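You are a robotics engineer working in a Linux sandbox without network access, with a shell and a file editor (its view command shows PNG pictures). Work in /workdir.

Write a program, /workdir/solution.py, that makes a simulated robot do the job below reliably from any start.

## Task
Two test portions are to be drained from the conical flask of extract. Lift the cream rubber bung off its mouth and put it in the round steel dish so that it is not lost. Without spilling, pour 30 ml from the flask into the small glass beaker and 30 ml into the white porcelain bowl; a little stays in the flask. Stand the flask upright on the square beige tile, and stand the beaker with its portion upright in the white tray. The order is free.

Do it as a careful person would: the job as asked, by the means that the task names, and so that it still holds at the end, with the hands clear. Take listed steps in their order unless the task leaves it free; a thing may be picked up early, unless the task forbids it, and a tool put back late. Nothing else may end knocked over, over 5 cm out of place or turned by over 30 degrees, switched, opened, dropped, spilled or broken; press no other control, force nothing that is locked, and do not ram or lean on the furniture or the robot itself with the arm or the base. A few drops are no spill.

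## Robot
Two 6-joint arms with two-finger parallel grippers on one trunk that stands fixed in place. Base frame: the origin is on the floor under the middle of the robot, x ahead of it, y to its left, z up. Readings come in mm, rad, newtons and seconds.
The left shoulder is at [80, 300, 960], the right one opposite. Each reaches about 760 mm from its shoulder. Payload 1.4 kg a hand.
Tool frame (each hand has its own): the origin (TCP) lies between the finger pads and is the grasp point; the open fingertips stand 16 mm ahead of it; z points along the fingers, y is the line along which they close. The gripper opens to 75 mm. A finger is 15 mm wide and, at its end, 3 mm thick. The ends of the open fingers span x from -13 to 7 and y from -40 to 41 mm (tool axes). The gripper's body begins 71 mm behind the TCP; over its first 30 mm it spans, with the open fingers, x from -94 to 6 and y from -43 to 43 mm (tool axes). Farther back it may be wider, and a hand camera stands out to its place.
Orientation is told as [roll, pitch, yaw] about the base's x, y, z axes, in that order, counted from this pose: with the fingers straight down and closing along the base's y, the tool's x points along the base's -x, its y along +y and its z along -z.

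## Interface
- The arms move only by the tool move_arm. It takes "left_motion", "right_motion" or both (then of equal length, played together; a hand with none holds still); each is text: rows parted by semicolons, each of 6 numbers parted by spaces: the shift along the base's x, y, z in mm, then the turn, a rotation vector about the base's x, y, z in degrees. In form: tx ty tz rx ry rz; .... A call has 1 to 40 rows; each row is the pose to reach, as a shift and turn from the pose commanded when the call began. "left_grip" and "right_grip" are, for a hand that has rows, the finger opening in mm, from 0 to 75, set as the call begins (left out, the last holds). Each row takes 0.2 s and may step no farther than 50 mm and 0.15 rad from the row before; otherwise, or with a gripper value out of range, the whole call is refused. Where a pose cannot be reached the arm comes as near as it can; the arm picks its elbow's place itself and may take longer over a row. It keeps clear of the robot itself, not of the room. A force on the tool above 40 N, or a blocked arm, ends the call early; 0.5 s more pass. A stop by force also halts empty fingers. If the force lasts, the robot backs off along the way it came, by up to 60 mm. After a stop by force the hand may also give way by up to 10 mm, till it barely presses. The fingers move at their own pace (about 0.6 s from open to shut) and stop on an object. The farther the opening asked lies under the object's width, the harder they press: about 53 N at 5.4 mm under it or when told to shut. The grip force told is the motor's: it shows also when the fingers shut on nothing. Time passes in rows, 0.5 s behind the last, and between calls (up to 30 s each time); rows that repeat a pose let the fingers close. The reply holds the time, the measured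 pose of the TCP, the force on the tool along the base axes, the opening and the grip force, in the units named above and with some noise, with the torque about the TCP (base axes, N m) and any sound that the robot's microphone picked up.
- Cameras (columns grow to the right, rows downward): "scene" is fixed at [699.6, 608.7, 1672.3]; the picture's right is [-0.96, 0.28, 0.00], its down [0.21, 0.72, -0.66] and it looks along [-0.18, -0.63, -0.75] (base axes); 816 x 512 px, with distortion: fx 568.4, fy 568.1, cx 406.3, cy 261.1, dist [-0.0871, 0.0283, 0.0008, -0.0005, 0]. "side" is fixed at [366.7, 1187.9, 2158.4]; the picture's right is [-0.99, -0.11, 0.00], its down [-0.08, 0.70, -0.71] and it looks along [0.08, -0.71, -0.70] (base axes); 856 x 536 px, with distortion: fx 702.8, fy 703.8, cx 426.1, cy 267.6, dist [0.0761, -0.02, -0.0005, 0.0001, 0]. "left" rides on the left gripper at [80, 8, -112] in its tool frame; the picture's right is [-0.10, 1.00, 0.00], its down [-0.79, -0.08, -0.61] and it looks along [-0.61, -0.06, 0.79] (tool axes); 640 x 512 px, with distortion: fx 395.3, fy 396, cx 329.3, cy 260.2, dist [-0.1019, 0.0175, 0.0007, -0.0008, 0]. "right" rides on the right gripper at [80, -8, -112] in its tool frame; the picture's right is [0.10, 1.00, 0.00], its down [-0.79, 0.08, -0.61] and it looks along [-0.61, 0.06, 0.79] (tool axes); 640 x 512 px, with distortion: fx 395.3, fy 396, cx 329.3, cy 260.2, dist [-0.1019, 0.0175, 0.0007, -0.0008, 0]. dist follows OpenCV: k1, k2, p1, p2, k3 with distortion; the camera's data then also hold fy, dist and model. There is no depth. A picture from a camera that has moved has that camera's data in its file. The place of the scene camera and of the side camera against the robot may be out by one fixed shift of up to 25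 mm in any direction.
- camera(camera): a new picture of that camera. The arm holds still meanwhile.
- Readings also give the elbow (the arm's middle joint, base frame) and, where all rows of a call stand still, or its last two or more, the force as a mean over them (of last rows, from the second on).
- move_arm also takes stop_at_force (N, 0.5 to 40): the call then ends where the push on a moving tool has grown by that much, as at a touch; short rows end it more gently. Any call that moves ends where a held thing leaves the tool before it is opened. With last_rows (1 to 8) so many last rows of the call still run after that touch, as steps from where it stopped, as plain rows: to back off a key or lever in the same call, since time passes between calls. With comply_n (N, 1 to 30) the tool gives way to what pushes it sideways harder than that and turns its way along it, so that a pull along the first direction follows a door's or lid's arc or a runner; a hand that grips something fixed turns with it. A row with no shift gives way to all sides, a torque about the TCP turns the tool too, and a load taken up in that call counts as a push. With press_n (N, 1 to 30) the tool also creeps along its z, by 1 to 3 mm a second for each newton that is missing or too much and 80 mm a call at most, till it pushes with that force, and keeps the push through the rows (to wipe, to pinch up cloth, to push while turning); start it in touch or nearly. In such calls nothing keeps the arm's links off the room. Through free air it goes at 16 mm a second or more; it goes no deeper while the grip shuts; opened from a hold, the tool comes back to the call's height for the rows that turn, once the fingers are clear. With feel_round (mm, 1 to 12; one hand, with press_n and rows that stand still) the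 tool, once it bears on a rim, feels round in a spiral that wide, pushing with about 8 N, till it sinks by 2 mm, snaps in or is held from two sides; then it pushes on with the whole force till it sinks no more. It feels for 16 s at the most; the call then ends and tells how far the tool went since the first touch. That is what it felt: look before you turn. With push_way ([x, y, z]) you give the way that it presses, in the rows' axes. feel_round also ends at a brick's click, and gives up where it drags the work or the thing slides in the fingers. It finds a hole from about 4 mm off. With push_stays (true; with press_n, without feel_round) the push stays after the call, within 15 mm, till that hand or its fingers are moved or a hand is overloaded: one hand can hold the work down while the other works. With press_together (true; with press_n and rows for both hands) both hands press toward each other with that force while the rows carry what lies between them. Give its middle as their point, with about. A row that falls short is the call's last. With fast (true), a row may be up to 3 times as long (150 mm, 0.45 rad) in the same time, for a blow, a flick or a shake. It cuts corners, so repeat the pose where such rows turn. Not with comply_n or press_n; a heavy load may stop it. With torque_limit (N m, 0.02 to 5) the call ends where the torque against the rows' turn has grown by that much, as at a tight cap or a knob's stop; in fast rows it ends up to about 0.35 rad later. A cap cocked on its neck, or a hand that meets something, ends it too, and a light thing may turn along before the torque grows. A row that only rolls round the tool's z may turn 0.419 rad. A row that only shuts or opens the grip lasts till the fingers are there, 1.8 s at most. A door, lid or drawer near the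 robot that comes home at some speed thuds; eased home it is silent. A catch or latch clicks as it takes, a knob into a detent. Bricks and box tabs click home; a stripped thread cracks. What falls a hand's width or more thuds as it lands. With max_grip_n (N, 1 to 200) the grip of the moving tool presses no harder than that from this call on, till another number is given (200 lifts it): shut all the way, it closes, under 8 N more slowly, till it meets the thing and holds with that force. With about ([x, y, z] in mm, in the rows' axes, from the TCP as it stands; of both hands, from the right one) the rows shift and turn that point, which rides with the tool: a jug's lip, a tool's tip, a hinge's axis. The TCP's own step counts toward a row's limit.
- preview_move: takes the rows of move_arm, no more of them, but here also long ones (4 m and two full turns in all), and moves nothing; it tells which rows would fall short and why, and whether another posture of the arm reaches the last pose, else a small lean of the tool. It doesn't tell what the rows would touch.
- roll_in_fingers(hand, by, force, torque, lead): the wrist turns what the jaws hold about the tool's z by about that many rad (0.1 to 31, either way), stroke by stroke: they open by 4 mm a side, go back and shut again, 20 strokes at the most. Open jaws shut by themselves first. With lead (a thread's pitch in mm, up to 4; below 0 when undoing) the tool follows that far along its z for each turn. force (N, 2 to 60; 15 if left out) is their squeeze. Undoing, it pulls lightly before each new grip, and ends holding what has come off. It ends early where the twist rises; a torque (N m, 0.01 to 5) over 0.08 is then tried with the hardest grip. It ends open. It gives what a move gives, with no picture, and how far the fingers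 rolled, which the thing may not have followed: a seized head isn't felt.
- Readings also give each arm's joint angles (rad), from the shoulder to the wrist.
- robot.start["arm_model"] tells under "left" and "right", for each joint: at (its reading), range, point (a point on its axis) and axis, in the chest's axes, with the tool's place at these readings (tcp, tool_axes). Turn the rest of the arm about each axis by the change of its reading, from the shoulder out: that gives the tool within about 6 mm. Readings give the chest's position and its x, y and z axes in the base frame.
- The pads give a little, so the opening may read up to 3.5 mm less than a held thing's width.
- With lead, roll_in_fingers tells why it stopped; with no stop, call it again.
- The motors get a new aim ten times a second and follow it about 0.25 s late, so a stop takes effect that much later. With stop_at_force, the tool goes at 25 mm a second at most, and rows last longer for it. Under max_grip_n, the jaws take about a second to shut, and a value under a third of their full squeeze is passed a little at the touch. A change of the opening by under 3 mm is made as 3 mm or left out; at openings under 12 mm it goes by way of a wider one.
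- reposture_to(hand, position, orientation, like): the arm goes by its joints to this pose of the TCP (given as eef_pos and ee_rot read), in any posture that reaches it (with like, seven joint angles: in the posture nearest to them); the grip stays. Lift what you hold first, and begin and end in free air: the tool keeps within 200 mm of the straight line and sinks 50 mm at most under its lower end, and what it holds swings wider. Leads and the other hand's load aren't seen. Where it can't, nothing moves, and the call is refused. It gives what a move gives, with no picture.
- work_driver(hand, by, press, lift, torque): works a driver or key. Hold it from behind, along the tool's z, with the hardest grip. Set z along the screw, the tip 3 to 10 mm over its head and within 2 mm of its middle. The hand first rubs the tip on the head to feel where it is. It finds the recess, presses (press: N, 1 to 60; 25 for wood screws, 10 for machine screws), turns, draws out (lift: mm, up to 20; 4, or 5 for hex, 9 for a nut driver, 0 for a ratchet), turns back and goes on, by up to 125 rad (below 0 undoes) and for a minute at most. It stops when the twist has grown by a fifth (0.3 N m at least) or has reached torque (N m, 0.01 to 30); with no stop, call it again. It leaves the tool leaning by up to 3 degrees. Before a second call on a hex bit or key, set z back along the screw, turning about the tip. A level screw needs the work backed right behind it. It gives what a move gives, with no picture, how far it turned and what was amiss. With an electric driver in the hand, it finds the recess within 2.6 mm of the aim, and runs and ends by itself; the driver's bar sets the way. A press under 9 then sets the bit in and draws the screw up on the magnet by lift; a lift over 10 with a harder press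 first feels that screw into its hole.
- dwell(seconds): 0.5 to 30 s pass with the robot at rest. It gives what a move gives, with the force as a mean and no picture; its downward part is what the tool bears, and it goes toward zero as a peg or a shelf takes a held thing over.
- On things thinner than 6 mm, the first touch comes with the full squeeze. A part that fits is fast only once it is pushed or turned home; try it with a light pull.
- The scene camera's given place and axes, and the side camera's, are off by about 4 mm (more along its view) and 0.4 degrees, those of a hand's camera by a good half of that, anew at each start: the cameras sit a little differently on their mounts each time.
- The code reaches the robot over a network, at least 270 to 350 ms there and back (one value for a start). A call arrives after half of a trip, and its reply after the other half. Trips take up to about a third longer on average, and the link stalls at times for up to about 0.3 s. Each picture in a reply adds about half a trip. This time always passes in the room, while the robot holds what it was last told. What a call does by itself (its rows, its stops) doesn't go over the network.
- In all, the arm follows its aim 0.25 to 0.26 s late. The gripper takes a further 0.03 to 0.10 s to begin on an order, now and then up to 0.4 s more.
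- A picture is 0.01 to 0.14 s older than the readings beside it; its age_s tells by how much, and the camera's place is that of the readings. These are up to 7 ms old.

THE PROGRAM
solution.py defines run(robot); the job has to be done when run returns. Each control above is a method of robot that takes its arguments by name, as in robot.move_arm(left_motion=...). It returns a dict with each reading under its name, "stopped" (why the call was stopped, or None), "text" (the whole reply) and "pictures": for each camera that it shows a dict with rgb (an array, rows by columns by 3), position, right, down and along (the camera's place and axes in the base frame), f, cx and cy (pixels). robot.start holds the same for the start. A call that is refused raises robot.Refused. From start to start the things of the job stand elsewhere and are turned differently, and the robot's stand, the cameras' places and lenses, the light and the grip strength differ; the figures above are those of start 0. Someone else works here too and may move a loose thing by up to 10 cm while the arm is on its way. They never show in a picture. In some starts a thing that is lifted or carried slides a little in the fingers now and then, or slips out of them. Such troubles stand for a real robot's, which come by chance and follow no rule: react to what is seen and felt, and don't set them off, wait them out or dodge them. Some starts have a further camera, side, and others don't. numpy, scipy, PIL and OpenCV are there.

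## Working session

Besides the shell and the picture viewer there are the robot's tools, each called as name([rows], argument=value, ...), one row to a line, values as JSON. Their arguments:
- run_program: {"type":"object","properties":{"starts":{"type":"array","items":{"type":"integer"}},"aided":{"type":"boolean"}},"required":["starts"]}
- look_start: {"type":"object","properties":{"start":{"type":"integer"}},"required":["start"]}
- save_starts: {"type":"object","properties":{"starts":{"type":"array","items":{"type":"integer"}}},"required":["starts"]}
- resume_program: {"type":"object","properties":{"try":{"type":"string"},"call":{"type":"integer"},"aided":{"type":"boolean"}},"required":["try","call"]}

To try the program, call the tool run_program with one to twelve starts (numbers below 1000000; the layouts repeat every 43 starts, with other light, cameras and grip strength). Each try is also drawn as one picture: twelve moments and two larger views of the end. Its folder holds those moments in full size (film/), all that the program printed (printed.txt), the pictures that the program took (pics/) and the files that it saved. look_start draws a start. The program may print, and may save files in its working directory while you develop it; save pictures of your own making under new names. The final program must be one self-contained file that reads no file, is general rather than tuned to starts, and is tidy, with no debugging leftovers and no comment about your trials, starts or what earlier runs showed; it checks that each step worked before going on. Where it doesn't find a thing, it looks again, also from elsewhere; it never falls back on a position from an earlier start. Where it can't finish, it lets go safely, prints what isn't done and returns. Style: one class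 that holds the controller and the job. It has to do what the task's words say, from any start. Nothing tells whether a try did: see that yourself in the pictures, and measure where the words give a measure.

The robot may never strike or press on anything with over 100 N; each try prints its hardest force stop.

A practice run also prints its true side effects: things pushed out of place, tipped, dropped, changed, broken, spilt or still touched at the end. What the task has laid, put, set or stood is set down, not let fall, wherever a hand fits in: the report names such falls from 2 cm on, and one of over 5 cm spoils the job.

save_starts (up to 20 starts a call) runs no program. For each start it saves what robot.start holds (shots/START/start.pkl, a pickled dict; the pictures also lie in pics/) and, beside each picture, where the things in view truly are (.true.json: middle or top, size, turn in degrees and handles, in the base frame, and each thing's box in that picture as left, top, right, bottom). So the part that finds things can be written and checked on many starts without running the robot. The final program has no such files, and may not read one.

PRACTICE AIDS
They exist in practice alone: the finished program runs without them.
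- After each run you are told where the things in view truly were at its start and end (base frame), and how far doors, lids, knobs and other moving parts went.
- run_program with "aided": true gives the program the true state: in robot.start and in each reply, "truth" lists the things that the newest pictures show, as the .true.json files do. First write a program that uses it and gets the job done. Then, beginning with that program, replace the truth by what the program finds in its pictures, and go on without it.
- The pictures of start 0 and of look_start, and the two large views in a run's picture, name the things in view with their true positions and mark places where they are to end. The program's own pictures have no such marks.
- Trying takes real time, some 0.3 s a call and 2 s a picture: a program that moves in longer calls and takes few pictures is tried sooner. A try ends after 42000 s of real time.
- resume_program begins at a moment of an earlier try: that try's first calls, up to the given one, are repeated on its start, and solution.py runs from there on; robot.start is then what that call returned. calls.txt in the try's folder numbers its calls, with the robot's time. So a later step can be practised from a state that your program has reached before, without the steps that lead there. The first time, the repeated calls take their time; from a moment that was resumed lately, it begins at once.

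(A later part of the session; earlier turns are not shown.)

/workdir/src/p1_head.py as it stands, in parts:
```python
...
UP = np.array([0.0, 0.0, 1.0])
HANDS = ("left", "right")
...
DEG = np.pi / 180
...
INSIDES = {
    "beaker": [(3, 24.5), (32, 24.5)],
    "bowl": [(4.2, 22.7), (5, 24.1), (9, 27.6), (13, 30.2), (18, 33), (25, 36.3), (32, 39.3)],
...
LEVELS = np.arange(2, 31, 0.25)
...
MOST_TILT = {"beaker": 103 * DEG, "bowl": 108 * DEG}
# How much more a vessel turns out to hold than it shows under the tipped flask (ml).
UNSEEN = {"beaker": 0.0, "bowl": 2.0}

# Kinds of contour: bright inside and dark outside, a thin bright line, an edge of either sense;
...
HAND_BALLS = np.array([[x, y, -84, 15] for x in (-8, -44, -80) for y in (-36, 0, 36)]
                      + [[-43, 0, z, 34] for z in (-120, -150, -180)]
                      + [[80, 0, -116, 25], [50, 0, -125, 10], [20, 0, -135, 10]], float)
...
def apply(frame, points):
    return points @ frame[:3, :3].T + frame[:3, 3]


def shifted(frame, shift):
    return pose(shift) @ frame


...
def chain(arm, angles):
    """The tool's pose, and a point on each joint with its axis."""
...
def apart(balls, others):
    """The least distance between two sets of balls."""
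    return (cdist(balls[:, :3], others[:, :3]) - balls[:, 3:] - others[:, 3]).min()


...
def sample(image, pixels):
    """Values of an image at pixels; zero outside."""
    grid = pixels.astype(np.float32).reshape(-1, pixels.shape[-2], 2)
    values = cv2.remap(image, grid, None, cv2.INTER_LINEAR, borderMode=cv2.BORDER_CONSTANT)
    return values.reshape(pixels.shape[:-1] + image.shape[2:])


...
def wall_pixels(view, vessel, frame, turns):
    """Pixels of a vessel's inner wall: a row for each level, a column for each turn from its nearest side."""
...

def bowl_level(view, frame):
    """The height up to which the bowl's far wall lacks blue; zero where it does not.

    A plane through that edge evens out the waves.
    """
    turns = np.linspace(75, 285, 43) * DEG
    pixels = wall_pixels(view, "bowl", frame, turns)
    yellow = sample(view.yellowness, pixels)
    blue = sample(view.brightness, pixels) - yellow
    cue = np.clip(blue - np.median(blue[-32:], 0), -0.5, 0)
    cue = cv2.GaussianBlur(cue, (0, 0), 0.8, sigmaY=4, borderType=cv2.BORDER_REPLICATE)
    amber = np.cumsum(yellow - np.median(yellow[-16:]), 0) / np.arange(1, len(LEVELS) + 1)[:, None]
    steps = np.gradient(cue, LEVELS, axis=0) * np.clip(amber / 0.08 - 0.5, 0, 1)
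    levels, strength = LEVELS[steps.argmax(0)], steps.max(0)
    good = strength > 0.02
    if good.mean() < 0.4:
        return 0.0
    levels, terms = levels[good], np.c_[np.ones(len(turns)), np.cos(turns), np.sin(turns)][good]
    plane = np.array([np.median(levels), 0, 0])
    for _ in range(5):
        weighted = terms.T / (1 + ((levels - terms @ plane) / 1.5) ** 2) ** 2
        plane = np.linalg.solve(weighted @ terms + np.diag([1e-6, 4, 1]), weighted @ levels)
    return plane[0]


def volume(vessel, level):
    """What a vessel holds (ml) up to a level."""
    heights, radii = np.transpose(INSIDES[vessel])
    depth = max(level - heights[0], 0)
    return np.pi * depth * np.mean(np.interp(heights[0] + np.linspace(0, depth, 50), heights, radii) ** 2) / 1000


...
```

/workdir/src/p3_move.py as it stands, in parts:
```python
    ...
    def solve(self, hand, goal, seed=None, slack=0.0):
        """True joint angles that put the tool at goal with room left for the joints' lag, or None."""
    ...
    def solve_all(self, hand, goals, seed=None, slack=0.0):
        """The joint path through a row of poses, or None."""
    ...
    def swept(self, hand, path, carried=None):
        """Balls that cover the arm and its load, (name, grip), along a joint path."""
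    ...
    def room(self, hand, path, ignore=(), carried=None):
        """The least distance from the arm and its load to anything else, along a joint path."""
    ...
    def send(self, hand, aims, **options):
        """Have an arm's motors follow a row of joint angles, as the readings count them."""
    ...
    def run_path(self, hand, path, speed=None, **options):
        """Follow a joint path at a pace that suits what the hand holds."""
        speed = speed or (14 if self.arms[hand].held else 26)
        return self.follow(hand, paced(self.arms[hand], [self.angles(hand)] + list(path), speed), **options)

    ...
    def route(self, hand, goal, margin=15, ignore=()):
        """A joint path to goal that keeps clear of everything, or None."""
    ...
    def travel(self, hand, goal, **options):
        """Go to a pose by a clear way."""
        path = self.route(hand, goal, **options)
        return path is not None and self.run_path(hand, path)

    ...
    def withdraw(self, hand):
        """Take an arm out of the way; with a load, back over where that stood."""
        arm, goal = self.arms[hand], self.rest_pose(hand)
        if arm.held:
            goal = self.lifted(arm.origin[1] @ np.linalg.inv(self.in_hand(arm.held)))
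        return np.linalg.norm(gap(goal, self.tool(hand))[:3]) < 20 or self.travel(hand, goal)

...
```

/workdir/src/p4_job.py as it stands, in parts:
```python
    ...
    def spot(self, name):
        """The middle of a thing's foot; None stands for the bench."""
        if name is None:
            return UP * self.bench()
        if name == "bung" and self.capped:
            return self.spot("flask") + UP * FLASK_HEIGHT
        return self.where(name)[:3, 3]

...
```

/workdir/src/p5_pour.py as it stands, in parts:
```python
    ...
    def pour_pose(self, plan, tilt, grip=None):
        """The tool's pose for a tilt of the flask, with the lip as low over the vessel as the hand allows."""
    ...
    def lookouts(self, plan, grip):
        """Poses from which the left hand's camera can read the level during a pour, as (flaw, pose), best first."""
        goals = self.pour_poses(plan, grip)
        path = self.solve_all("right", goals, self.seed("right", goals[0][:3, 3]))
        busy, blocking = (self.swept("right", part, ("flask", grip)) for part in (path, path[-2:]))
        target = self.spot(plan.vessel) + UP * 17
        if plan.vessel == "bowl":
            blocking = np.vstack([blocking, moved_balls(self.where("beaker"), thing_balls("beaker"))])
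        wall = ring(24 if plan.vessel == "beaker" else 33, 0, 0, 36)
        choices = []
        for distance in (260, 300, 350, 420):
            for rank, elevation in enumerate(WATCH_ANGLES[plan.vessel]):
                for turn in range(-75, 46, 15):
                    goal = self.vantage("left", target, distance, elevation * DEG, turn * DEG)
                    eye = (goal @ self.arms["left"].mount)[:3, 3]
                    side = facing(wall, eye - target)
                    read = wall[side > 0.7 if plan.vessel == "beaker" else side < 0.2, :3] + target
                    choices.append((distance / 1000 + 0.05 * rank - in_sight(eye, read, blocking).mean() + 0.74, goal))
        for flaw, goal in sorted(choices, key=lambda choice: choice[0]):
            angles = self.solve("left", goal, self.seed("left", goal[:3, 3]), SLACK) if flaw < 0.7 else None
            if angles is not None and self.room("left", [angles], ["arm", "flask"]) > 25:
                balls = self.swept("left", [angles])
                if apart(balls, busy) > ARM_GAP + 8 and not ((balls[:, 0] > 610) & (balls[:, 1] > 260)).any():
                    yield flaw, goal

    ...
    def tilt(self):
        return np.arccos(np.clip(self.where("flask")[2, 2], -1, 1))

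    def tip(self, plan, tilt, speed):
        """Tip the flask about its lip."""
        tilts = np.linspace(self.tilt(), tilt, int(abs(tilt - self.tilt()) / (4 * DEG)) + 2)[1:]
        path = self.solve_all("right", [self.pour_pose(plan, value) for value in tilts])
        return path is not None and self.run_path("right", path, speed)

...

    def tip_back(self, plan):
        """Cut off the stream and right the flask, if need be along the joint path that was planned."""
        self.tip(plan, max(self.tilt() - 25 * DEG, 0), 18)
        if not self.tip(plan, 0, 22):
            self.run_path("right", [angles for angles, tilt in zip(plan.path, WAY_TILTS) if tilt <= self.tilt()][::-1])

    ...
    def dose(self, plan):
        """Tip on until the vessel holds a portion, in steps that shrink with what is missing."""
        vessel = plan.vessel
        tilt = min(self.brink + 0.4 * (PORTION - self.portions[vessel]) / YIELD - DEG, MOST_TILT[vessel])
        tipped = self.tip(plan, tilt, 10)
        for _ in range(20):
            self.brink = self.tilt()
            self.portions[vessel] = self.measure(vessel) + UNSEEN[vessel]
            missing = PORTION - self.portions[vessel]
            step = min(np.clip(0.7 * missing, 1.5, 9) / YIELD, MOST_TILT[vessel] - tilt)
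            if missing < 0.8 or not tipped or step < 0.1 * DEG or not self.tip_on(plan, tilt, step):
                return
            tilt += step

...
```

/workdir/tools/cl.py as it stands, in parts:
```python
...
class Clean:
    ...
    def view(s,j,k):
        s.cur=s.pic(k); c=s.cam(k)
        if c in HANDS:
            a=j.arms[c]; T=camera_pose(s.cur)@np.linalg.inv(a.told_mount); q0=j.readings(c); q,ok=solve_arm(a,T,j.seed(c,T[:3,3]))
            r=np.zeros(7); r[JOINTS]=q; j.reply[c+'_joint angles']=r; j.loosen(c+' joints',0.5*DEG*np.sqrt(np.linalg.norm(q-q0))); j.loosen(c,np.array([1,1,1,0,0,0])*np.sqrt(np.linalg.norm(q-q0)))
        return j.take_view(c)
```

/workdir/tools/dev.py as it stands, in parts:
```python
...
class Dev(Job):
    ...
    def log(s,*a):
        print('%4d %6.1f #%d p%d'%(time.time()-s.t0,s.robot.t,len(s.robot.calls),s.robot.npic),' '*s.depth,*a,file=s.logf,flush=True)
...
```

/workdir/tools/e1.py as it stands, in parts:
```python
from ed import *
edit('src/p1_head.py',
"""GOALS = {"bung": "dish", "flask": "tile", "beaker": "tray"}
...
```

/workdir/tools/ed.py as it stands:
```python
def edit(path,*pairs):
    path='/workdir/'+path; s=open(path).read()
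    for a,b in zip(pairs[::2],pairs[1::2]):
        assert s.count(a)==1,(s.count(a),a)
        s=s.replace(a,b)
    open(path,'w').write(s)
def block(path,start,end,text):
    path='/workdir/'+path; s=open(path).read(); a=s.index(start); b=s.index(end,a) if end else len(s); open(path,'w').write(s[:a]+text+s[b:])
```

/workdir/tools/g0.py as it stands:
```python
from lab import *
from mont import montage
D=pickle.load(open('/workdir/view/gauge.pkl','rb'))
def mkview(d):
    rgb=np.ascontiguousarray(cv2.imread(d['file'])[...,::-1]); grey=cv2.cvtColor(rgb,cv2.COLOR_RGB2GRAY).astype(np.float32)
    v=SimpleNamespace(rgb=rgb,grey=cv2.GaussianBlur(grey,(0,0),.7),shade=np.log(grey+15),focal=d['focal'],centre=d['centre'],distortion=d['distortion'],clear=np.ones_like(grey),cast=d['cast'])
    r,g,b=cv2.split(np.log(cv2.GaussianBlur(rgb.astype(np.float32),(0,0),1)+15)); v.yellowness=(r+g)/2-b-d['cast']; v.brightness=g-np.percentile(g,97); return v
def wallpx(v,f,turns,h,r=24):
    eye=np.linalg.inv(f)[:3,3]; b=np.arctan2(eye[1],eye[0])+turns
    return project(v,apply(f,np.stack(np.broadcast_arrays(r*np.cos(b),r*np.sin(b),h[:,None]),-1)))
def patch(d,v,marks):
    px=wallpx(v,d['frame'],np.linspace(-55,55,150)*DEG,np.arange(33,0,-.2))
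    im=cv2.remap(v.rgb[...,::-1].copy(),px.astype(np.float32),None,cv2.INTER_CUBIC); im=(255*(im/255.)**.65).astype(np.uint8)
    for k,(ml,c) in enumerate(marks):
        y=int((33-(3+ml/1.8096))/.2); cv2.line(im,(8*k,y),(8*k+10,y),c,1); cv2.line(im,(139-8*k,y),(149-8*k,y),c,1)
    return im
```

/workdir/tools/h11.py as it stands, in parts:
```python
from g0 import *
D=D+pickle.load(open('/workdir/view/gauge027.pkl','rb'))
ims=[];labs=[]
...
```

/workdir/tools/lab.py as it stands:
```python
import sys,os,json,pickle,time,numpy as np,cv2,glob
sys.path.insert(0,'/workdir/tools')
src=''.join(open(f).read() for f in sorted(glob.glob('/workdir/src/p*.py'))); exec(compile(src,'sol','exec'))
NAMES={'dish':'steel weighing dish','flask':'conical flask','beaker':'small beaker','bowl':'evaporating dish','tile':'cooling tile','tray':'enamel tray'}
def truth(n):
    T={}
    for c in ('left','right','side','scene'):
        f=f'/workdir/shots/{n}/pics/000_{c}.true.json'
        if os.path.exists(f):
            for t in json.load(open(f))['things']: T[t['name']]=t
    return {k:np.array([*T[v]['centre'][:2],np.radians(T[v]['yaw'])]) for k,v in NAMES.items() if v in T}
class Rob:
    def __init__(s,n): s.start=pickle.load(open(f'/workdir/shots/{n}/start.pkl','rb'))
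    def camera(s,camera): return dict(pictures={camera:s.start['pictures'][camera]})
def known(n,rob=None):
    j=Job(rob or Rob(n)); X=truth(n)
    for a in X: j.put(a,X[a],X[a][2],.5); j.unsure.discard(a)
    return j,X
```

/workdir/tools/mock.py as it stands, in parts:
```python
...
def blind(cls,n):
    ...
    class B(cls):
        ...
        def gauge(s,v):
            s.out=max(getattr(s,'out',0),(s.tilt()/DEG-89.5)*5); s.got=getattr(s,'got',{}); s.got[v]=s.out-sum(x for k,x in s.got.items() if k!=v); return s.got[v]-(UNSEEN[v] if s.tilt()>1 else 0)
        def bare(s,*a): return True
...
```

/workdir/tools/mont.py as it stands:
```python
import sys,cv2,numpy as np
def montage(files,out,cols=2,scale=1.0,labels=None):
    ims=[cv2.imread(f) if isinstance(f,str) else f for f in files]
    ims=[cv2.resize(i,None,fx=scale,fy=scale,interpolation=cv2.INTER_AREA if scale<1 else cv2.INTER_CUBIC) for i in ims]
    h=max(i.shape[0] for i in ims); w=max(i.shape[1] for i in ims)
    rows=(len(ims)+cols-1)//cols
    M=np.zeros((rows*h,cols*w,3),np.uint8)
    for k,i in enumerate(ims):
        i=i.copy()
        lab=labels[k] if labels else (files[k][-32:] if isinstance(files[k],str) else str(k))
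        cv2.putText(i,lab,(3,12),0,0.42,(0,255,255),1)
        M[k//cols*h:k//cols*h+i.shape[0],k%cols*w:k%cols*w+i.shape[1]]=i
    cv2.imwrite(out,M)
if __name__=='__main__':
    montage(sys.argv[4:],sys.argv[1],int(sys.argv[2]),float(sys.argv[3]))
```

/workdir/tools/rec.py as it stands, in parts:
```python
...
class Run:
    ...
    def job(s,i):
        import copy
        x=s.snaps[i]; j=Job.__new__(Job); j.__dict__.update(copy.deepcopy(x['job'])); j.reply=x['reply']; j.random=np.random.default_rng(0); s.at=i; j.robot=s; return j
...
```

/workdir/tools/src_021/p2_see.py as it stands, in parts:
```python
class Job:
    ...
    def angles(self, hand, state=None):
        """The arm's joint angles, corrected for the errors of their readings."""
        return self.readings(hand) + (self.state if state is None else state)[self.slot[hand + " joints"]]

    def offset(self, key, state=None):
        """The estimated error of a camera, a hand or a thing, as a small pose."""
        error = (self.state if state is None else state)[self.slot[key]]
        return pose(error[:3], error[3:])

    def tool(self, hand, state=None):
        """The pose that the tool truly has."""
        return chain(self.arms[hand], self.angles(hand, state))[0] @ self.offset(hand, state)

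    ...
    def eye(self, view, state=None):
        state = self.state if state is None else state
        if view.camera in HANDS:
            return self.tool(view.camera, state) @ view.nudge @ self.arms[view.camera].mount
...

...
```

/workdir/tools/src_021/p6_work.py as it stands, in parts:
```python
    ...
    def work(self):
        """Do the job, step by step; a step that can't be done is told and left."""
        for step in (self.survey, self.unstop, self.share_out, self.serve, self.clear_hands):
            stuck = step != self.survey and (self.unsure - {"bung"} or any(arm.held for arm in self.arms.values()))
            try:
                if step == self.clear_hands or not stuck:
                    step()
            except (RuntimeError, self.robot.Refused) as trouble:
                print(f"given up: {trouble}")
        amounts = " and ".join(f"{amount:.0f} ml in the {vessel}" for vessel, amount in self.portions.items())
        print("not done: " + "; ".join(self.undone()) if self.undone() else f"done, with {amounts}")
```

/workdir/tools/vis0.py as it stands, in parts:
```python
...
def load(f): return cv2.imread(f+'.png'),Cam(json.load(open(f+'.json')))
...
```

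```bash
cd /workdir; export OMP_NUM_THREADS=1 OPENBLAS_NUM_THREADS=1; cp -r src tools/src_027; sed -n 120,150p src/p2_see.py; grep -n "^def sample" -A6 src/p1_head.py; cd tools; python - <<'E'
from ed import *
block('src/p1_head.py','def bowl_level','def volume','''def bowl_level(view, frame):
    """The height at which the amber on the bowl's far wall fades out; zero where there is none.

    It goes by the hue alone, as the flask and the hand cast shadows there.
    """
    pixels = wall_pixels(view, "bowl", frame, np.linspace(120, 240, 25) * DEG)
    hue = sample(view.colours @ np.float32([0.25, 0.75, -1]), pixels)
    profile = np.median(hue - np.median(hue[-24:], 0), 1)
    peak = profile.argmax()
    if profile[peak] < 0.08:
        return 0.0
    strong, faint = np.interp([-0.08, -0.04], -np.minimum.accumulate(profile[peak:]), LEVELS[peak:])
    return faint + min(faint - strong, 2.2)


''')
edit('src/p1_head.py','''# How much more a vessel turns out to hold than it shows under the tipped flask (ml).
UNSEEN = {"beaker": 0.0, "bowl": 2.0}
''','','[(3, 24.5), (32, 24.5)]','[(2.3, 24.5), (32, 24.5)]')
edit('src/p5_pour.py',' + UNSEEN[vessel]','','ARM_GAP + 8','ARM_GAP + 20')
block('src/p5_pour.py','    def tip(self','    def tip_back','''    def make_way(self):
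        """If the left arm has just held up the right one, move it a little further off; whether that was done."""
        if "meet the other arm" not in self.reply["text"]:
            return False
        left, right = (apply(self.tool(hand), HAND_BALLS[:, :3].mean(0)) for hand in HANDS)
        goal = shifted(self.tool("left"), 25 * (left - right) / np.linalg.norm(left - right))
        return self.travel("left", goal) or self.withdraw("left")

    def tip(self, plan, tilt, speed):
        """Tip the flask about its lip."""
        for _ in range(3):
            tilts = np.linspace(self.tilt(), tilt, int(abs(tilt - self.tilt()) / (4 * DEG)) + 2)[1:]
            path = self.solve_all("right", [self.pour_pose(plan, value) for value in tilts])
            if path is not None and self.run_path("right", path, speed):
                return True
            if not self.make_way():
                break
        return False

    def tip_on(self, plan, tilt, step):
        """Tip the flask a little further. The motors' aims move on as they are, so no joint turns back."""
        path = self.solve_all("right", [self.pour_pose(plan, tilt), self.pour_pose(plan, tilt + step)])
        if path is None:
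            return False
        aims = [self.arms["right"].aim + share * (path[1] - path[0]) for share in (0.3, 0.7, 1)]
        return self.send("right", aims) or self.make_way()

''')
edit('tools/mock.py','-(UNSEEN[v] if s.tilt()>1 else 0)','')
E
```

```text
    def arm_balls(self, hand, angles=None):
        tool, points, _ = chain(self.arms[hand], self.angles(hand) if angles is None else angles)
        return np.vstack([moved_balls(tool @ self.offset(hand), hand_balls(self.opening(hand))), link_balls(points)])

    def take_view(self, camera):
        """A new picture, with a mask of what the robot does not hide."""
        picture = self.robot.camera(camera=camera)["pictures"][camera]
        rgb = np.ascontiguousarray(picture["rgb"][..., :3])
        grey = cv2.cvtColor(rgb, cv2.COLOR_RGB2GRAY).astype(np.float32)
        view = SimpleNamespace(
            camera=camera, rgb=rgb, grey=cv2.GaussianBlur(grey, (0, 0), 0.7), shade=np.log(grey + 15),
            frame=camera_pose(picture), focal=(picture["f"], picture.get("fy", picture["f"])),
            centre=(picture["cx"], picture["cy"]), distortion=picture.get("dist", [0] * 4))
        if camera in HANDS:
            arm = self.arms[camera]
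            tool = chain(arm, self.readings(camera))[0]
            view.nudge = np.linalg.inv(tool) @ view.frame @ np.linalg.inv(arm.told_mount)

        red, green, blue = cv2.split(np.log(cv2.GaussianBlur(rgb.astype(np.float32), (0, 0), 1) + 15))
        yellowness = (red + green) / 2 - blue
        lit = (grey >= np.percentile(grey, 70)) & (rgb.max(2) < 250)
        self.cast.setdefault(camera, np.median(yellowness[lit]) if lit.any() else 0.0)
        view.yellowness = yellowness - self.cast[camera]
        view.brightness = green - np.percentile(green, 97)
        view.tints = tints(view.brightness, view.yellowness)

        hidden = np.zeros(grey.shape, np.uint8)
        undo = np.linalg.inv(self.eye(view))
        for hand in HANDS:
            if hand == camera:
                to_camera = np.linalg.inv(self.arms[hand].mount)
430:def sample(image, pixels):
431-    """Values of an image at pixels; zero outside."""
432-    grid = pixels.astype(np.float32).reshape(-1, pixels.shape[-2], 2)
433-    values = cv2.remap(image, grid, None, cv2.INTER_LINEAR, borderMode=cv2.BORDER_CONSTANT)
434-    return values.reshape(pixels.shape[:-1] + image.shape[2:])
435-
436-
```

```bash
cd /workdir; export OMP_NUM_THREADS=1 OPENBLAS_NUM_THREADS=1; cd tools; python - <<'E'
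from ed import *
edit('src/p5_pour.py','''        goal = shifted(self.tool("left"), 25 * (left - right) / np.linalg.norm(left - right))
        return self.travel("left", goal) or self.withdraw("left")
''','''        return self.travel("left", shifted(self.tool("left"), 25 * (left - right) / np.linalg.norm(left - right)))
''')
edit('src/p2_see.py','''        red, green, blue = cv2.split(np.log(cv2.GaussianBlur(rgb.astype(np.float32), (0, 0), 1) + 15))
''','''        view.colours = np.log(cv2.GaussianBlur(rgb.astype(np.float32), (0, 0), 1) + 15)
        red, green, blue = cv2.split(view.colours)
''')
edit('tools/g0.py','r,g,b=cv2.split(np.log(cv2.GaussianBlur(rgb.astype(np.float32),(0,0),1)+15));','v.colours=np.log(cv2.GaussianBlur(rgb.astype(np.float32),(0,0),1)+15); r,g,b=cv2.split(v.colours);')
E
cat > h14.py <<'E'
from g0 import *
from collections import defaultdict
D=D+pickle.load(open('/workdir/view/gauge027.pkl','rb')); G=defaultdict(list)
for d in D:
    if d['ves']=='bowl': G[d['name']].append(d)
for n,S in G.items():
    if S[-1]['rest']: print(n.replace('_start',':'),*['%.0f%s'%(volume('bowl',bowl_level(mkview(d),d['frame'])),'r'*d['rest']) for d in S[:2]+S[-7:-1]],end=' | ')
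E
python h14.py; sed -n '/p72 /,/p73 /p' ../runs/027_start0/log.txt
cat > h15.py <<'E'
from rec import *
for name,call in (('027_start42',203),('019_start65',171)):
    R=Run(name); i=max(i for i,s in enumerate(R.snaps) if s['call']<=call); j=R.job(i); j.reply=R.calls[call][2]
    def rp(h,path,*a,**k):
        g=[apart(j.swept('left',[q]),j.swept('right',[j.angles('right')])) for q in [j.angles('left')]+list(path)]; print(np.round(g))
        for q in (j.angles('left'),path[-1]):
            c=apply(np.linalg.inv(chain(j.arms['left'],q)[0]@j.offset('left')@j.arms['left'].mount),np.array([j.spot('bowl'),j.spot('beaker')])+UP*17); print((c[:,:2]/c[:,2:]*395+[329,260]).round().tolist())
        return True
    j.run_path=rp; print(name,j.make_way())
E
python h15.py
```

```text
012:0 0 14 21 33 31 34 34r 34r | 012:1 6 7 33 34r 34r 34r 33r 33r | 012:12 11 5 27 32 32 33 33r 32r | 012:13 2 0 21 35 36 36 37r 38r | 012:15 0 2 33 35r 36r 35r 34r 33r | 012:18 14 13 10 28 32 29 33r 33r | 012:24 0 19 22 35 35 36 37r 36r | 012:25 2 4 27 31 31 32 33r 33r | 012:27 8 12 6 27 33 33 33r 33r | 012:5 0 2 19 36 35 39 37r 37r | 012:8 0 8 33 33r 33r 33r 32r 32r | 015:15 9 14 22 24 33 33r 34r 34r | 015:31 7 3 15 22 30 31 31r 31r | 015:6 0 0 24 27 28 30r 31r 30r | 015:8 0 0 12 6 0 13r 14r 15r | 016:47 0 5 24 20 21 34 34r 33r | 016:48 0 11 18 20 27 27 31r 31r | 016:50 7 4 20 31 25 31 33r 33r | 016:53 0 28 25 19 35 38 32r 32r | 016:54 0 2 17 18 26 30 30r 30r | 016:57 0 7 22 24 24 29 33r 33r | 016:59 16 13 21 22 22 32 34r 34r | 016:66 0 4 19 27 26 26 30r 29r | 017:55 5 0 20 15 26 28 32r 32r | 017:56 6 2 18 20 27 30 32r 32r | 017:64 13 4 13 19 19 30 31r 31r | 017:69 0 0 13 18 22 23 34r 34r | 017:73 13 12 20 23 26 32 32r 32r | 017:74 8 18 21 28 23 30 32r 33r | 017:76 14 15 15 15 13 17 35r 36r | 017:78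 0 4 17 23 26 34 34r 35r | 017:81 0 0 11 20 25 26 31r 30r | 017:88 8 11 14 20 26 24 32r 33r | 019:44 0 18 17 19 23 32 32r 33r | 019:51 0 14 17 21 33 31 32r 32r | 019:71 4 0 22 21 21 28 33r 33r | 019:74 7 3 15 20 32 28 32r 33r | 019:76 22 15 21 21 24 32 32r 32r | 019:80 4 0 21 25 23 26 30r 31r | 020:142 0 0 13 17 18 31 30r 30r | 020:154 0 0 17 21 19 26 30r 31r | 020:197 0 4 25 19 22 31 33r 33r | 020:98 16 6 23 21 27 27 33r 34r | 020:99 0 0 19 23 30 31 32r 31r | 021:40 11 13 17 19 24 32 34r 35r | 021:41 0 11 24 15 26 27 32r 32r | 021:42 0 0 22 21 26 33 32r 33r | 021:43503 0 4 16 15 32 28 32r 33r | 021:29086 0 18 15 20 20 27 28r 28r | 021:37760 9 13 13 21 23 25 34r 33r | 021:80133 15 2 16 21 22 28 31r 31r | 021:17827 0 0 21 21 24 28 32r 32r | 021:45618 17 10 17 15 17 25 31r 32r | 021:28217 0 0 19 27 24 28 32r 31r | 021:25651 0 11 19 19 25 28 34r 33r | 021:69404 13 16 19 21 26 26 30r 30r | 027:0 0 0 36 43 44 43 38r 38r | 027:10 0 0 35 33 36 36 35r 35r | 027:14 0 0 37 36 37 36 34r 35r | 027:20 0 0 24 26 25 27 28r 28r | 027:22 0 0 31 33 32 28 31r 30r | 027:28217 0 0 35 35 32 30 32r 32r | 027:29 0 0 30 32 32 31 34r 33r | 027:29086 0 8 28 28 28 29 30r 30r | 027:3 0 0 31 32 32 35 32r 32r | 027:34 7 6 32 32 30 31 33r 33r | 027:37 7 0 33 33 33 33 35r 35r | 1903  178.6 #113 p72    GAUGE beaker 94.7/94 30.6 est 23.1 snap 71 lip -12 0 12
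2011  183.8 #114 p72    tip -> True 
2011  183.8 #114 p72    tip -> False 
2040  195.5 #117 p73    GAUGE beaker 9.6/10 29.7 est 30.6 snap 72 
[44. 44. 56. 68. 68.]
[[341.0, 131.0], [544.0, 52.0]]
[[333.0, 134.0], [517.0, 63.0]]
027_start42 True
019_start65 False
```

```bash
cd /workdir/tools; export OMP_NUM_THREADS=1 OPENBLAS_NUM_THREADS=1; (timeout 560 python m1.py $(seq 0 2 42) > /tmp/m_a.txt 2>&1 &  timeout 560 python m1.py $(seq 1 2 41) > /tmp/m_b.txt 2>&1; wait); sort -n /tmp/m_a.txt /tmp/m_b.txt | sed 's/ml in the//g; s/Rbu>dish//; s/Rfl>tile Lbe>tray//'
```

```text
 0  arr0s (108,5,18) be(60,25,10|d349 e37 f0.09) bo(50,55,7|d349 e48 f0.09)  done, with 30  beaker and 30  bowl  sim 276 real 5
 1  arr0s (108,5,18) be(40,40,5|d349 e33 f0.14) bo(50,55,7|d349 e47 f0.09)  done, with 30  beaker and 30  bowl  sim 280 real 4
 2 Lbu>dish arr0s (116,8,3) be(40,40,7|d299 e33 f0.09) bo(50,55,7|d349 e47 f0.09)  done, with 30  beaker and 30  bowl  sim 288 real 6
 3  arr1s (108,5,18) be(70,12,14|d419 e37 f0.16) bo(50,40,7|d349 e47 f0.09)  done, with 30  beaker and 30  bowl  sim 271 real 6
 4  arr1s (108,5,26) be(40,55,7|d349 e33 f0.14) bo(40,55,6|d419 e36 f0.31)  done, with 30  beaker and 30  bowl  sim 282 real 9
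 5  arr2s (116,8,3) be(70,0,10|d419 e38 f0.16) bo(50,55,7|d349 e47 f0.09)  done, with 30  beaker and 29  bowl  sim 277 real 8
 6  arr0s (108,5,26) be(60,12,12|d419 e33 f0.21) bo(50,55,10|d349 e35 f0.24)  done, with 30  beaker and 30  bowl  sim 276 real 7
 7  arr0s (108,5,26) be(50,25,10|d419 e33 f0.21) bo(60,55,17|d349 e42 f0.19)  done, with 30  beaker and 30  bowl  sim 272 real 7
 8  arr1s (108,5,18) be(40,40,5|d349 e34 f0.14) bo(50,55,7|d349 e47 f0.09)  done, with 30  beaker and 30  bowl  sim 278 real 7
 9  arr0s (108,5,18) be(40,40,5|d349 e33 f0.14) bo(50,55,7|d349 e47 f0.09)  done, with 30  beaker and 29  bowl  sim 280 real 5
10  arr0s (108,5,18) be(40,55,5|d349 e38 f0.09) bo(50,55,7|d349 e47 f0.09)  done, with 30  beaker and 29  bowl  sim 279 real 4
11 (108,5,18) Lfl>[683, 59] arr8s  arr1s (108,5,18) be(40,55,5|d349 e37 f0.09) bo(60,55,10|d349 e47 f0.09)  done, with 30  beaker and 30  bowl  sim 324 real 17
12 Lbu>dish Lbe>[530, 85] (108,5,18) Lfl>[732, 9] arr10s (109,6,10) be(40,40,5|d349 e37 f0.09) bo(60,40,8|d420 e47 f0.16)  done, with 30  beaker and 30  bowl  sim 371 real 17
13 (114,11.5,5) Rfl>[744, 0] arr19s  arr0s (109,6,10) be(50,25,6|d349 e37 f0.09) bo(60,40,8|d349 e41 f0.19)  only the fingertips reach the flask; taking it anew done, with 30  beaker and 30  bowl  sim 320 real 25
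14  arr0s (108,5,26) be(60,25,12|d349 e37 f0.09) bo(50,40,10|d419 e35 f0.31)  done, with 30  beaker and 29  bowl  sim 278 real 6
15  arr0s (108,5,18) be(50,25,8|d349 e33 f0.14) bo(50,40,7|d349 e47 f0.09)  done, with 30  beaker and 30  bowl  sim 276 real 4
16 (116,8,3) Rfl>[735, -13] arr13s  arr1s (109,6,10) be(70,12,11|d419 e37 f0.16) bo(50,40,8|d349 e47 f0.09)  done, with 30  beaker and 30  bowl  sim 325 real 22
17  arr0s (108,5,26) be(40,55,7|d349 e37 f0.09) bo(40,55,6|d419 e29 f0.36)  done, with 30  beaker and 30  bowl  sim 282 real 6
18  arr0s (108,5,18) be(60,12,10|d349 e37 f0.09) bo(50,55,7|d349 e47 f0.09)  done, with 30  beaker and 30  bowl  sim 276 real 4
19  arr0s (108,5,26) be(40,55,7|d349 e37 f0.09) bo(40,55,6|d419 e36 f0.31)  done, with 30  beaker and 30  bowl  sim 282 real 4
20  arr0s (108,5,18) be(50,25,8|d419 e38 f0.16) bo(50,55,7|d349 e47 f0.09)  done, with 30  beaker and 29  bowl  sim 276 real 4
21  arr0s (108,5,26) be(40,40,7|d419 e37 f0.16) bo(50,55,10|d349 e29 f0.29)  done, with 30  beaker and 30  bowl  sim 278 real 6
22  arr0s (108,5,26) be(40,40,7|d419 e37 f0.16) bo(50,55,10|d349 e47 f0.09)  done, with 30  beaker and 30  bowl  sim 278 real 4
23 Lbe>[580, 135] (108,5,18) Lfl>[708, 34] arr16s  arr0s (108,5,18) be(60,12,10|d350 e33 f0.14) bo(50,55,7|d419 e47 f0.16)  done, with 30  beaker and 29  bowl  sim 361 real 21
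24  arr0s (108,5,18) be(50,25,8|d419 e37 f0.16) bo(50,40,7|d349 e47 f0.09)  done, with 30  beaker and 29  bowl  sim 277 real 5
25 Lbe>[705, 60] (116,8,3) Lfl>[735, -42] arr22s  arr2s (116,8,3) be(70,12,10|d419 e37 f0.16) bo(50,40,7|d349 e47 f0.09)  done, with 30  beaker and 30  bowl  sim 373 real 32
26 (109,6,10) Rfl>[732, -14] arr8s  arr1s (108,5,18) be(70,12,14|d349 e33 f0.14) bo(50,55,7|d349 e47 f0.09)  done, with 30  beaker and 30  bowl  sim 326 real 16
27  arr0s (108,5,26) be(40,55,7|d349 e37 f0.09) bo(50,55,15|d419 e48 f0.16)  done, with 30  beaker and 30  bowl  sim 281 real 8
28 (108,5,18) Lfl>[708, 9] arr5s  arr0s (108,5,26) be(50,40,10|d349 e33 f0.14) bo(40,55,6|d419 e35 f0.31)  done, with 30  beaker and 29  bowl  sim 322 real 12
29  arr0s (108,5,18) be(40,40,5|d349 e33 f0.14) bo(50,55,7|d349 e47 f0.09)  done, with 30  beaker and 29  bowl  sim 280 real 6
30 (116,8,3) Rfl>[711, -13] arr7s  arr0s (108,5,18) be(40,40,5|d419 e37 f0.16) bo(50,40,7|d349 e47 f0.09)  done, with 30  beaker and 30  bowl  sim 323 real 14
31 Lbu>dish (108,5,18) Lfl>[657, 134] arr10s (109,6,10) be(70,12,11|d300 e37 f0.04) bo(50,25,8|d349 e48 f0.09)  done, with 30  beaker and 29  bowl  sim 327 real 16
32  arr0s (109,6,10) be(50,40,6|d349 e37 f0.09) bo(50,55,8|d349 e47 f0.09)  done, with 30  beaker and 29  bowl  sim 280 real 7
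33 (109,6,10) Lfl>[707, 9] arr4s  arr0s (108,5,18) be(40,40,5|d349 e34 f0.14) bo(50,55,7|d349 e47 f0.09)  done, with 30  beaker and 29  bowl  sim 325 real 9
34  arr0s (108,5,18) be(40,40,5|d349 e33 f0.14) bo(50,40,7|d349 e48 f0.09)  done, with 30  beaker and 30  bowl  sim 277 real 4
35 Lbe>[604, 110] (109,6,10) Lfl>[531, -92] arr24s  arr1s (108,5,18) be(70,25,14|d349 e37 f0.09) bo(60,40,10|d349 e41 f0.19)  done, with 30  beaker and 30  bowl  sim 365 real 33
36  arr0s (108,5,26) be(50,40,10|d349 e37 f0.09) bo(50,55,10|d349 e47 f0.09)  done, with 30  beaker and 30  bowl  sim 279 real 4
37  arr0s (108,5,26) be(40,40,7|d419 e37 f0.16) bo(50,55,10|d349 e35 f0.24)  done, with 30  beaker and 30  bowl  sim 280 real 6
38 Lbu>dish (108,5,18) Lfl>[681, 85] arr8s (108,5,18) be(60,12,10|d419 e37 f0.16) bo(60,40,10|d349 e47 f0.09)  done, with 30  beaker and 30  bowl  sim 324 real 14
39  arr0s (108,5,18) be(40,40,5|d349 e33 f0.14) bo(50,40,7|d349 e47 f0.09)  done, with 30  beaker and 30  bowl  sim 280 real 4
40 Lbe>[580, 60] (116,8,3) Lfl>[686, 83] arr32s  arr0s (108,5,18) be(50,40,8|d349 e33 f0.14) bo(40,55,5|d349 e35 f0.24)  done, with 30  beaker and 30  bowl  sim 371 real 40
41  arr0s (108,5,26) be(50,25,10|d419 e33 f0.21) bo(50,55,10|d349 e47 f0.09)  done, with 30  beaker and 30  bowl  sim 274 real 5
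42 Lbu>dish arr0s (116,8,3) be(60,25,10|d349 e37 f0.09) bo(40,55,6|d349 e47 f0.09)  done, with 30  beaker and 29  bowl  sim 284 real 4
```

```bash
cd /workdir/tools; export OMP_NUM_THREADS=1 OPENBLAS_NUM_THREADS=1; cat >> h15.py <<'E'
    print(j.angles('left').round(2),j.arms['left'].limits.round(2).tolist(), j.room('left',[j.angles('left')]), 'meet' in j.reply['text'])
    for s in 25*np.vstack([np.eye(3),-np.eye(3)]):
        q=j.solve('left',shifted(j.tool('left'),s)); print(s,None if q is None else round(j.room('left',[q])), j.route('left',shifted(j.tool('left'),s)) is not None)
E
python h15.py; cat > h16.py <<'E'
from g0 import *
B=pickle.load(open('/workdir/view/bowl.pkl','rb')); X=[]
for d in B:
    if d['rest'] and d['now']>20:
        e=np.linalg.inv(d['frame'])[:3,3]-UP*17; X.append((np.linalg.norm(e),np.degrees(np.arcsin(e[2]/np.linalg.norm(e))),volume('bowl',bowl_level(mkview(d),d['frame']))-d['now']))
X=np.array(X)
for D_ in (260,300,350,420):
    for E in (30,36,42,48,54):
        m=(abs(X[:,0]-D_)<20)&(abs(X[:,1]-E)<3)
        if m.any(): print(D_,E,m.sum(),X[m,2].mean().round(1),X[m,2].std().round(1))
E
python h16.py
```

```text
[44. 44. 56. 68. 68.]
[[341.0, 131.0], [544.0, 52.0]]
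[[333.0, 134.0], [517.0, 63.0]]
027_start42 True
[ 0.26  0.62  1.12  1.29  1.2  -1.24] [[-2.55, 2.99], [-1.51, 2.03], [0.38, 3.02], [-1.51, 1.51], [0.06, 3.08], [-2.03, 2.03]] 8.898621833537732 True
[25.  0.  0.] 19 True
[ 0. 25.  0.] 32 True
[ 0.  0. 25.] 21 True
[-25.  -0.  -0.] 8 True
[ -0. -25.  -0.] -11 False
[ -0.  -0. -25.] 0 False
019_start65 False
[ 0.45  0.77  0.74  1.41  1.24 -0.94] [[-2.55, 2.99], [-1.51, 2.03], [0.38, 3.02], [-1.51, 1.51], [0.06, 3.08], [-2.03, 2.03]] 10.747371963942783 True
[25.  0.  0.] None False
[ 0. 25.  0.] 33 True
[ 0.  0. 25.] None False
[-25.  -0.  -0.] 7 True
[ -0. -25.  -0.] -13 False
[ -0.  -0. -25.] 3 True
260 48 10 -1.7 0.8
300 30 3 -0.2 0.2
300 36 24 -0.2 0.5
300 42 3 -1.1 0.1
300 48 48 -0.7 0.6
350 30 3 1.4 0.2
350 36 15 1.1 0.5
350 42 21 0.2 0.8
350 48 67 0.1 1.0
420 30 3 1.2 0.1
420 48 12 1.5 0.4
```

```bash
cd /workdir/tools; export OMP_NUM_THREADS=1 OPENBLAS_NUM_THREADS=1; python - <<'E'
from ed import *
block('src/p5_pour.py','        if "meet the other arm" not in','    def tip(self','''        steps = [(0, 25, 0), (0, 0, 25), (25, 0, 0)] if "meet the other arm" in self.reply["text"] else []
        return any(self.travel("left", shifted(self.tool("left"), step)) for step in steps)

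''')
edit('src/p5_pour.py','ARM_GAP + 20','ARM_GAP + 15','(260, 300, 350, 420)','(290, 320, 350, 380, 420)')
edit('src/p1_head.py','''    return faint + min(faint - strong, 2.2)
''','''    return faint + min(faint - strong, 2.2) + 1.7 - 2 * np.linalg.norm(frame[:3, 3]) / view.focal[0]
''','''    """The height at which the amber on the bowl's far wall fades out; zero where there is none.

    It goes by the hue alone, as the flask and the hand cast shadows there.
''','''    """The level in the bowl, from where the amber on its far wall fades out; zero where there is none.

    Only the hue counts, as the flask and the hand cast shadows there. At its very edge the extract
    is too shallow to look amber, while the lens spreads the colour by some two pixels.
''')
E
python h15.py | grep start; (timeout 560 python m1.py $(seq 0 2 42) > /tmp/m_a.txt 2>&1 &  timeout 560 python m1.py $(seq 1 2 41) > /tmp/m_b.txt 2>&1; wait); cat /tmp/m_a.txt /tmp/m_b.txt | grep -c " done, with"; cat /tmp/m_a.txt /tmp/m_b.txt | grep -v " done, with"; cat /tmp/m_?.txt | grep -oE "b[eo]\([^|]*\|d[0-9]+ e[0-9]+" | sed -E 's/\(.*\|/ /' | sort | uniq -c; cd ..; bash tools/fin.sh; python -m pyflakes solution.py 2>&1 | head; awk 'length>120' solution.py; wc -l solution.py; for s in 13519 27499 10613 13192 24494 60220 50021 38793 14957 68796 68854 20583; do echo -n "$((s%43)) "; done
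```

```text
027_start42 True
019_start65 True
43
      1 be d289 e37
      1 be d319 e37
      1 be d319 e38
      5 be d349 e33
      2 be d349 e34
     14 be d349 e37
      3 be d349 e38
      1 be d350 e33
      8 be d379 e37
      6 be d419 e37
      1 be d419 e38
      1 bo d319 e35
      1 bo d319 e41
      7 bo d319 e47
      6 bo d319 e48
      1 bo d349 e35
      3 bo d349 e41
      1 bo d349 e42
     13 bo d349 e47
      1 bo d349 e48
      2 bo d379 e29
      2 bo d379 e35
      1 bo d379 e36
      1 bo d379 e41
      1 bo d379 e42
      2 bo d379 e47
python3.13: No module named pyflakes
1884 solution.py
17 22 35 34 27 20 12 7 36 39 11 29 
```

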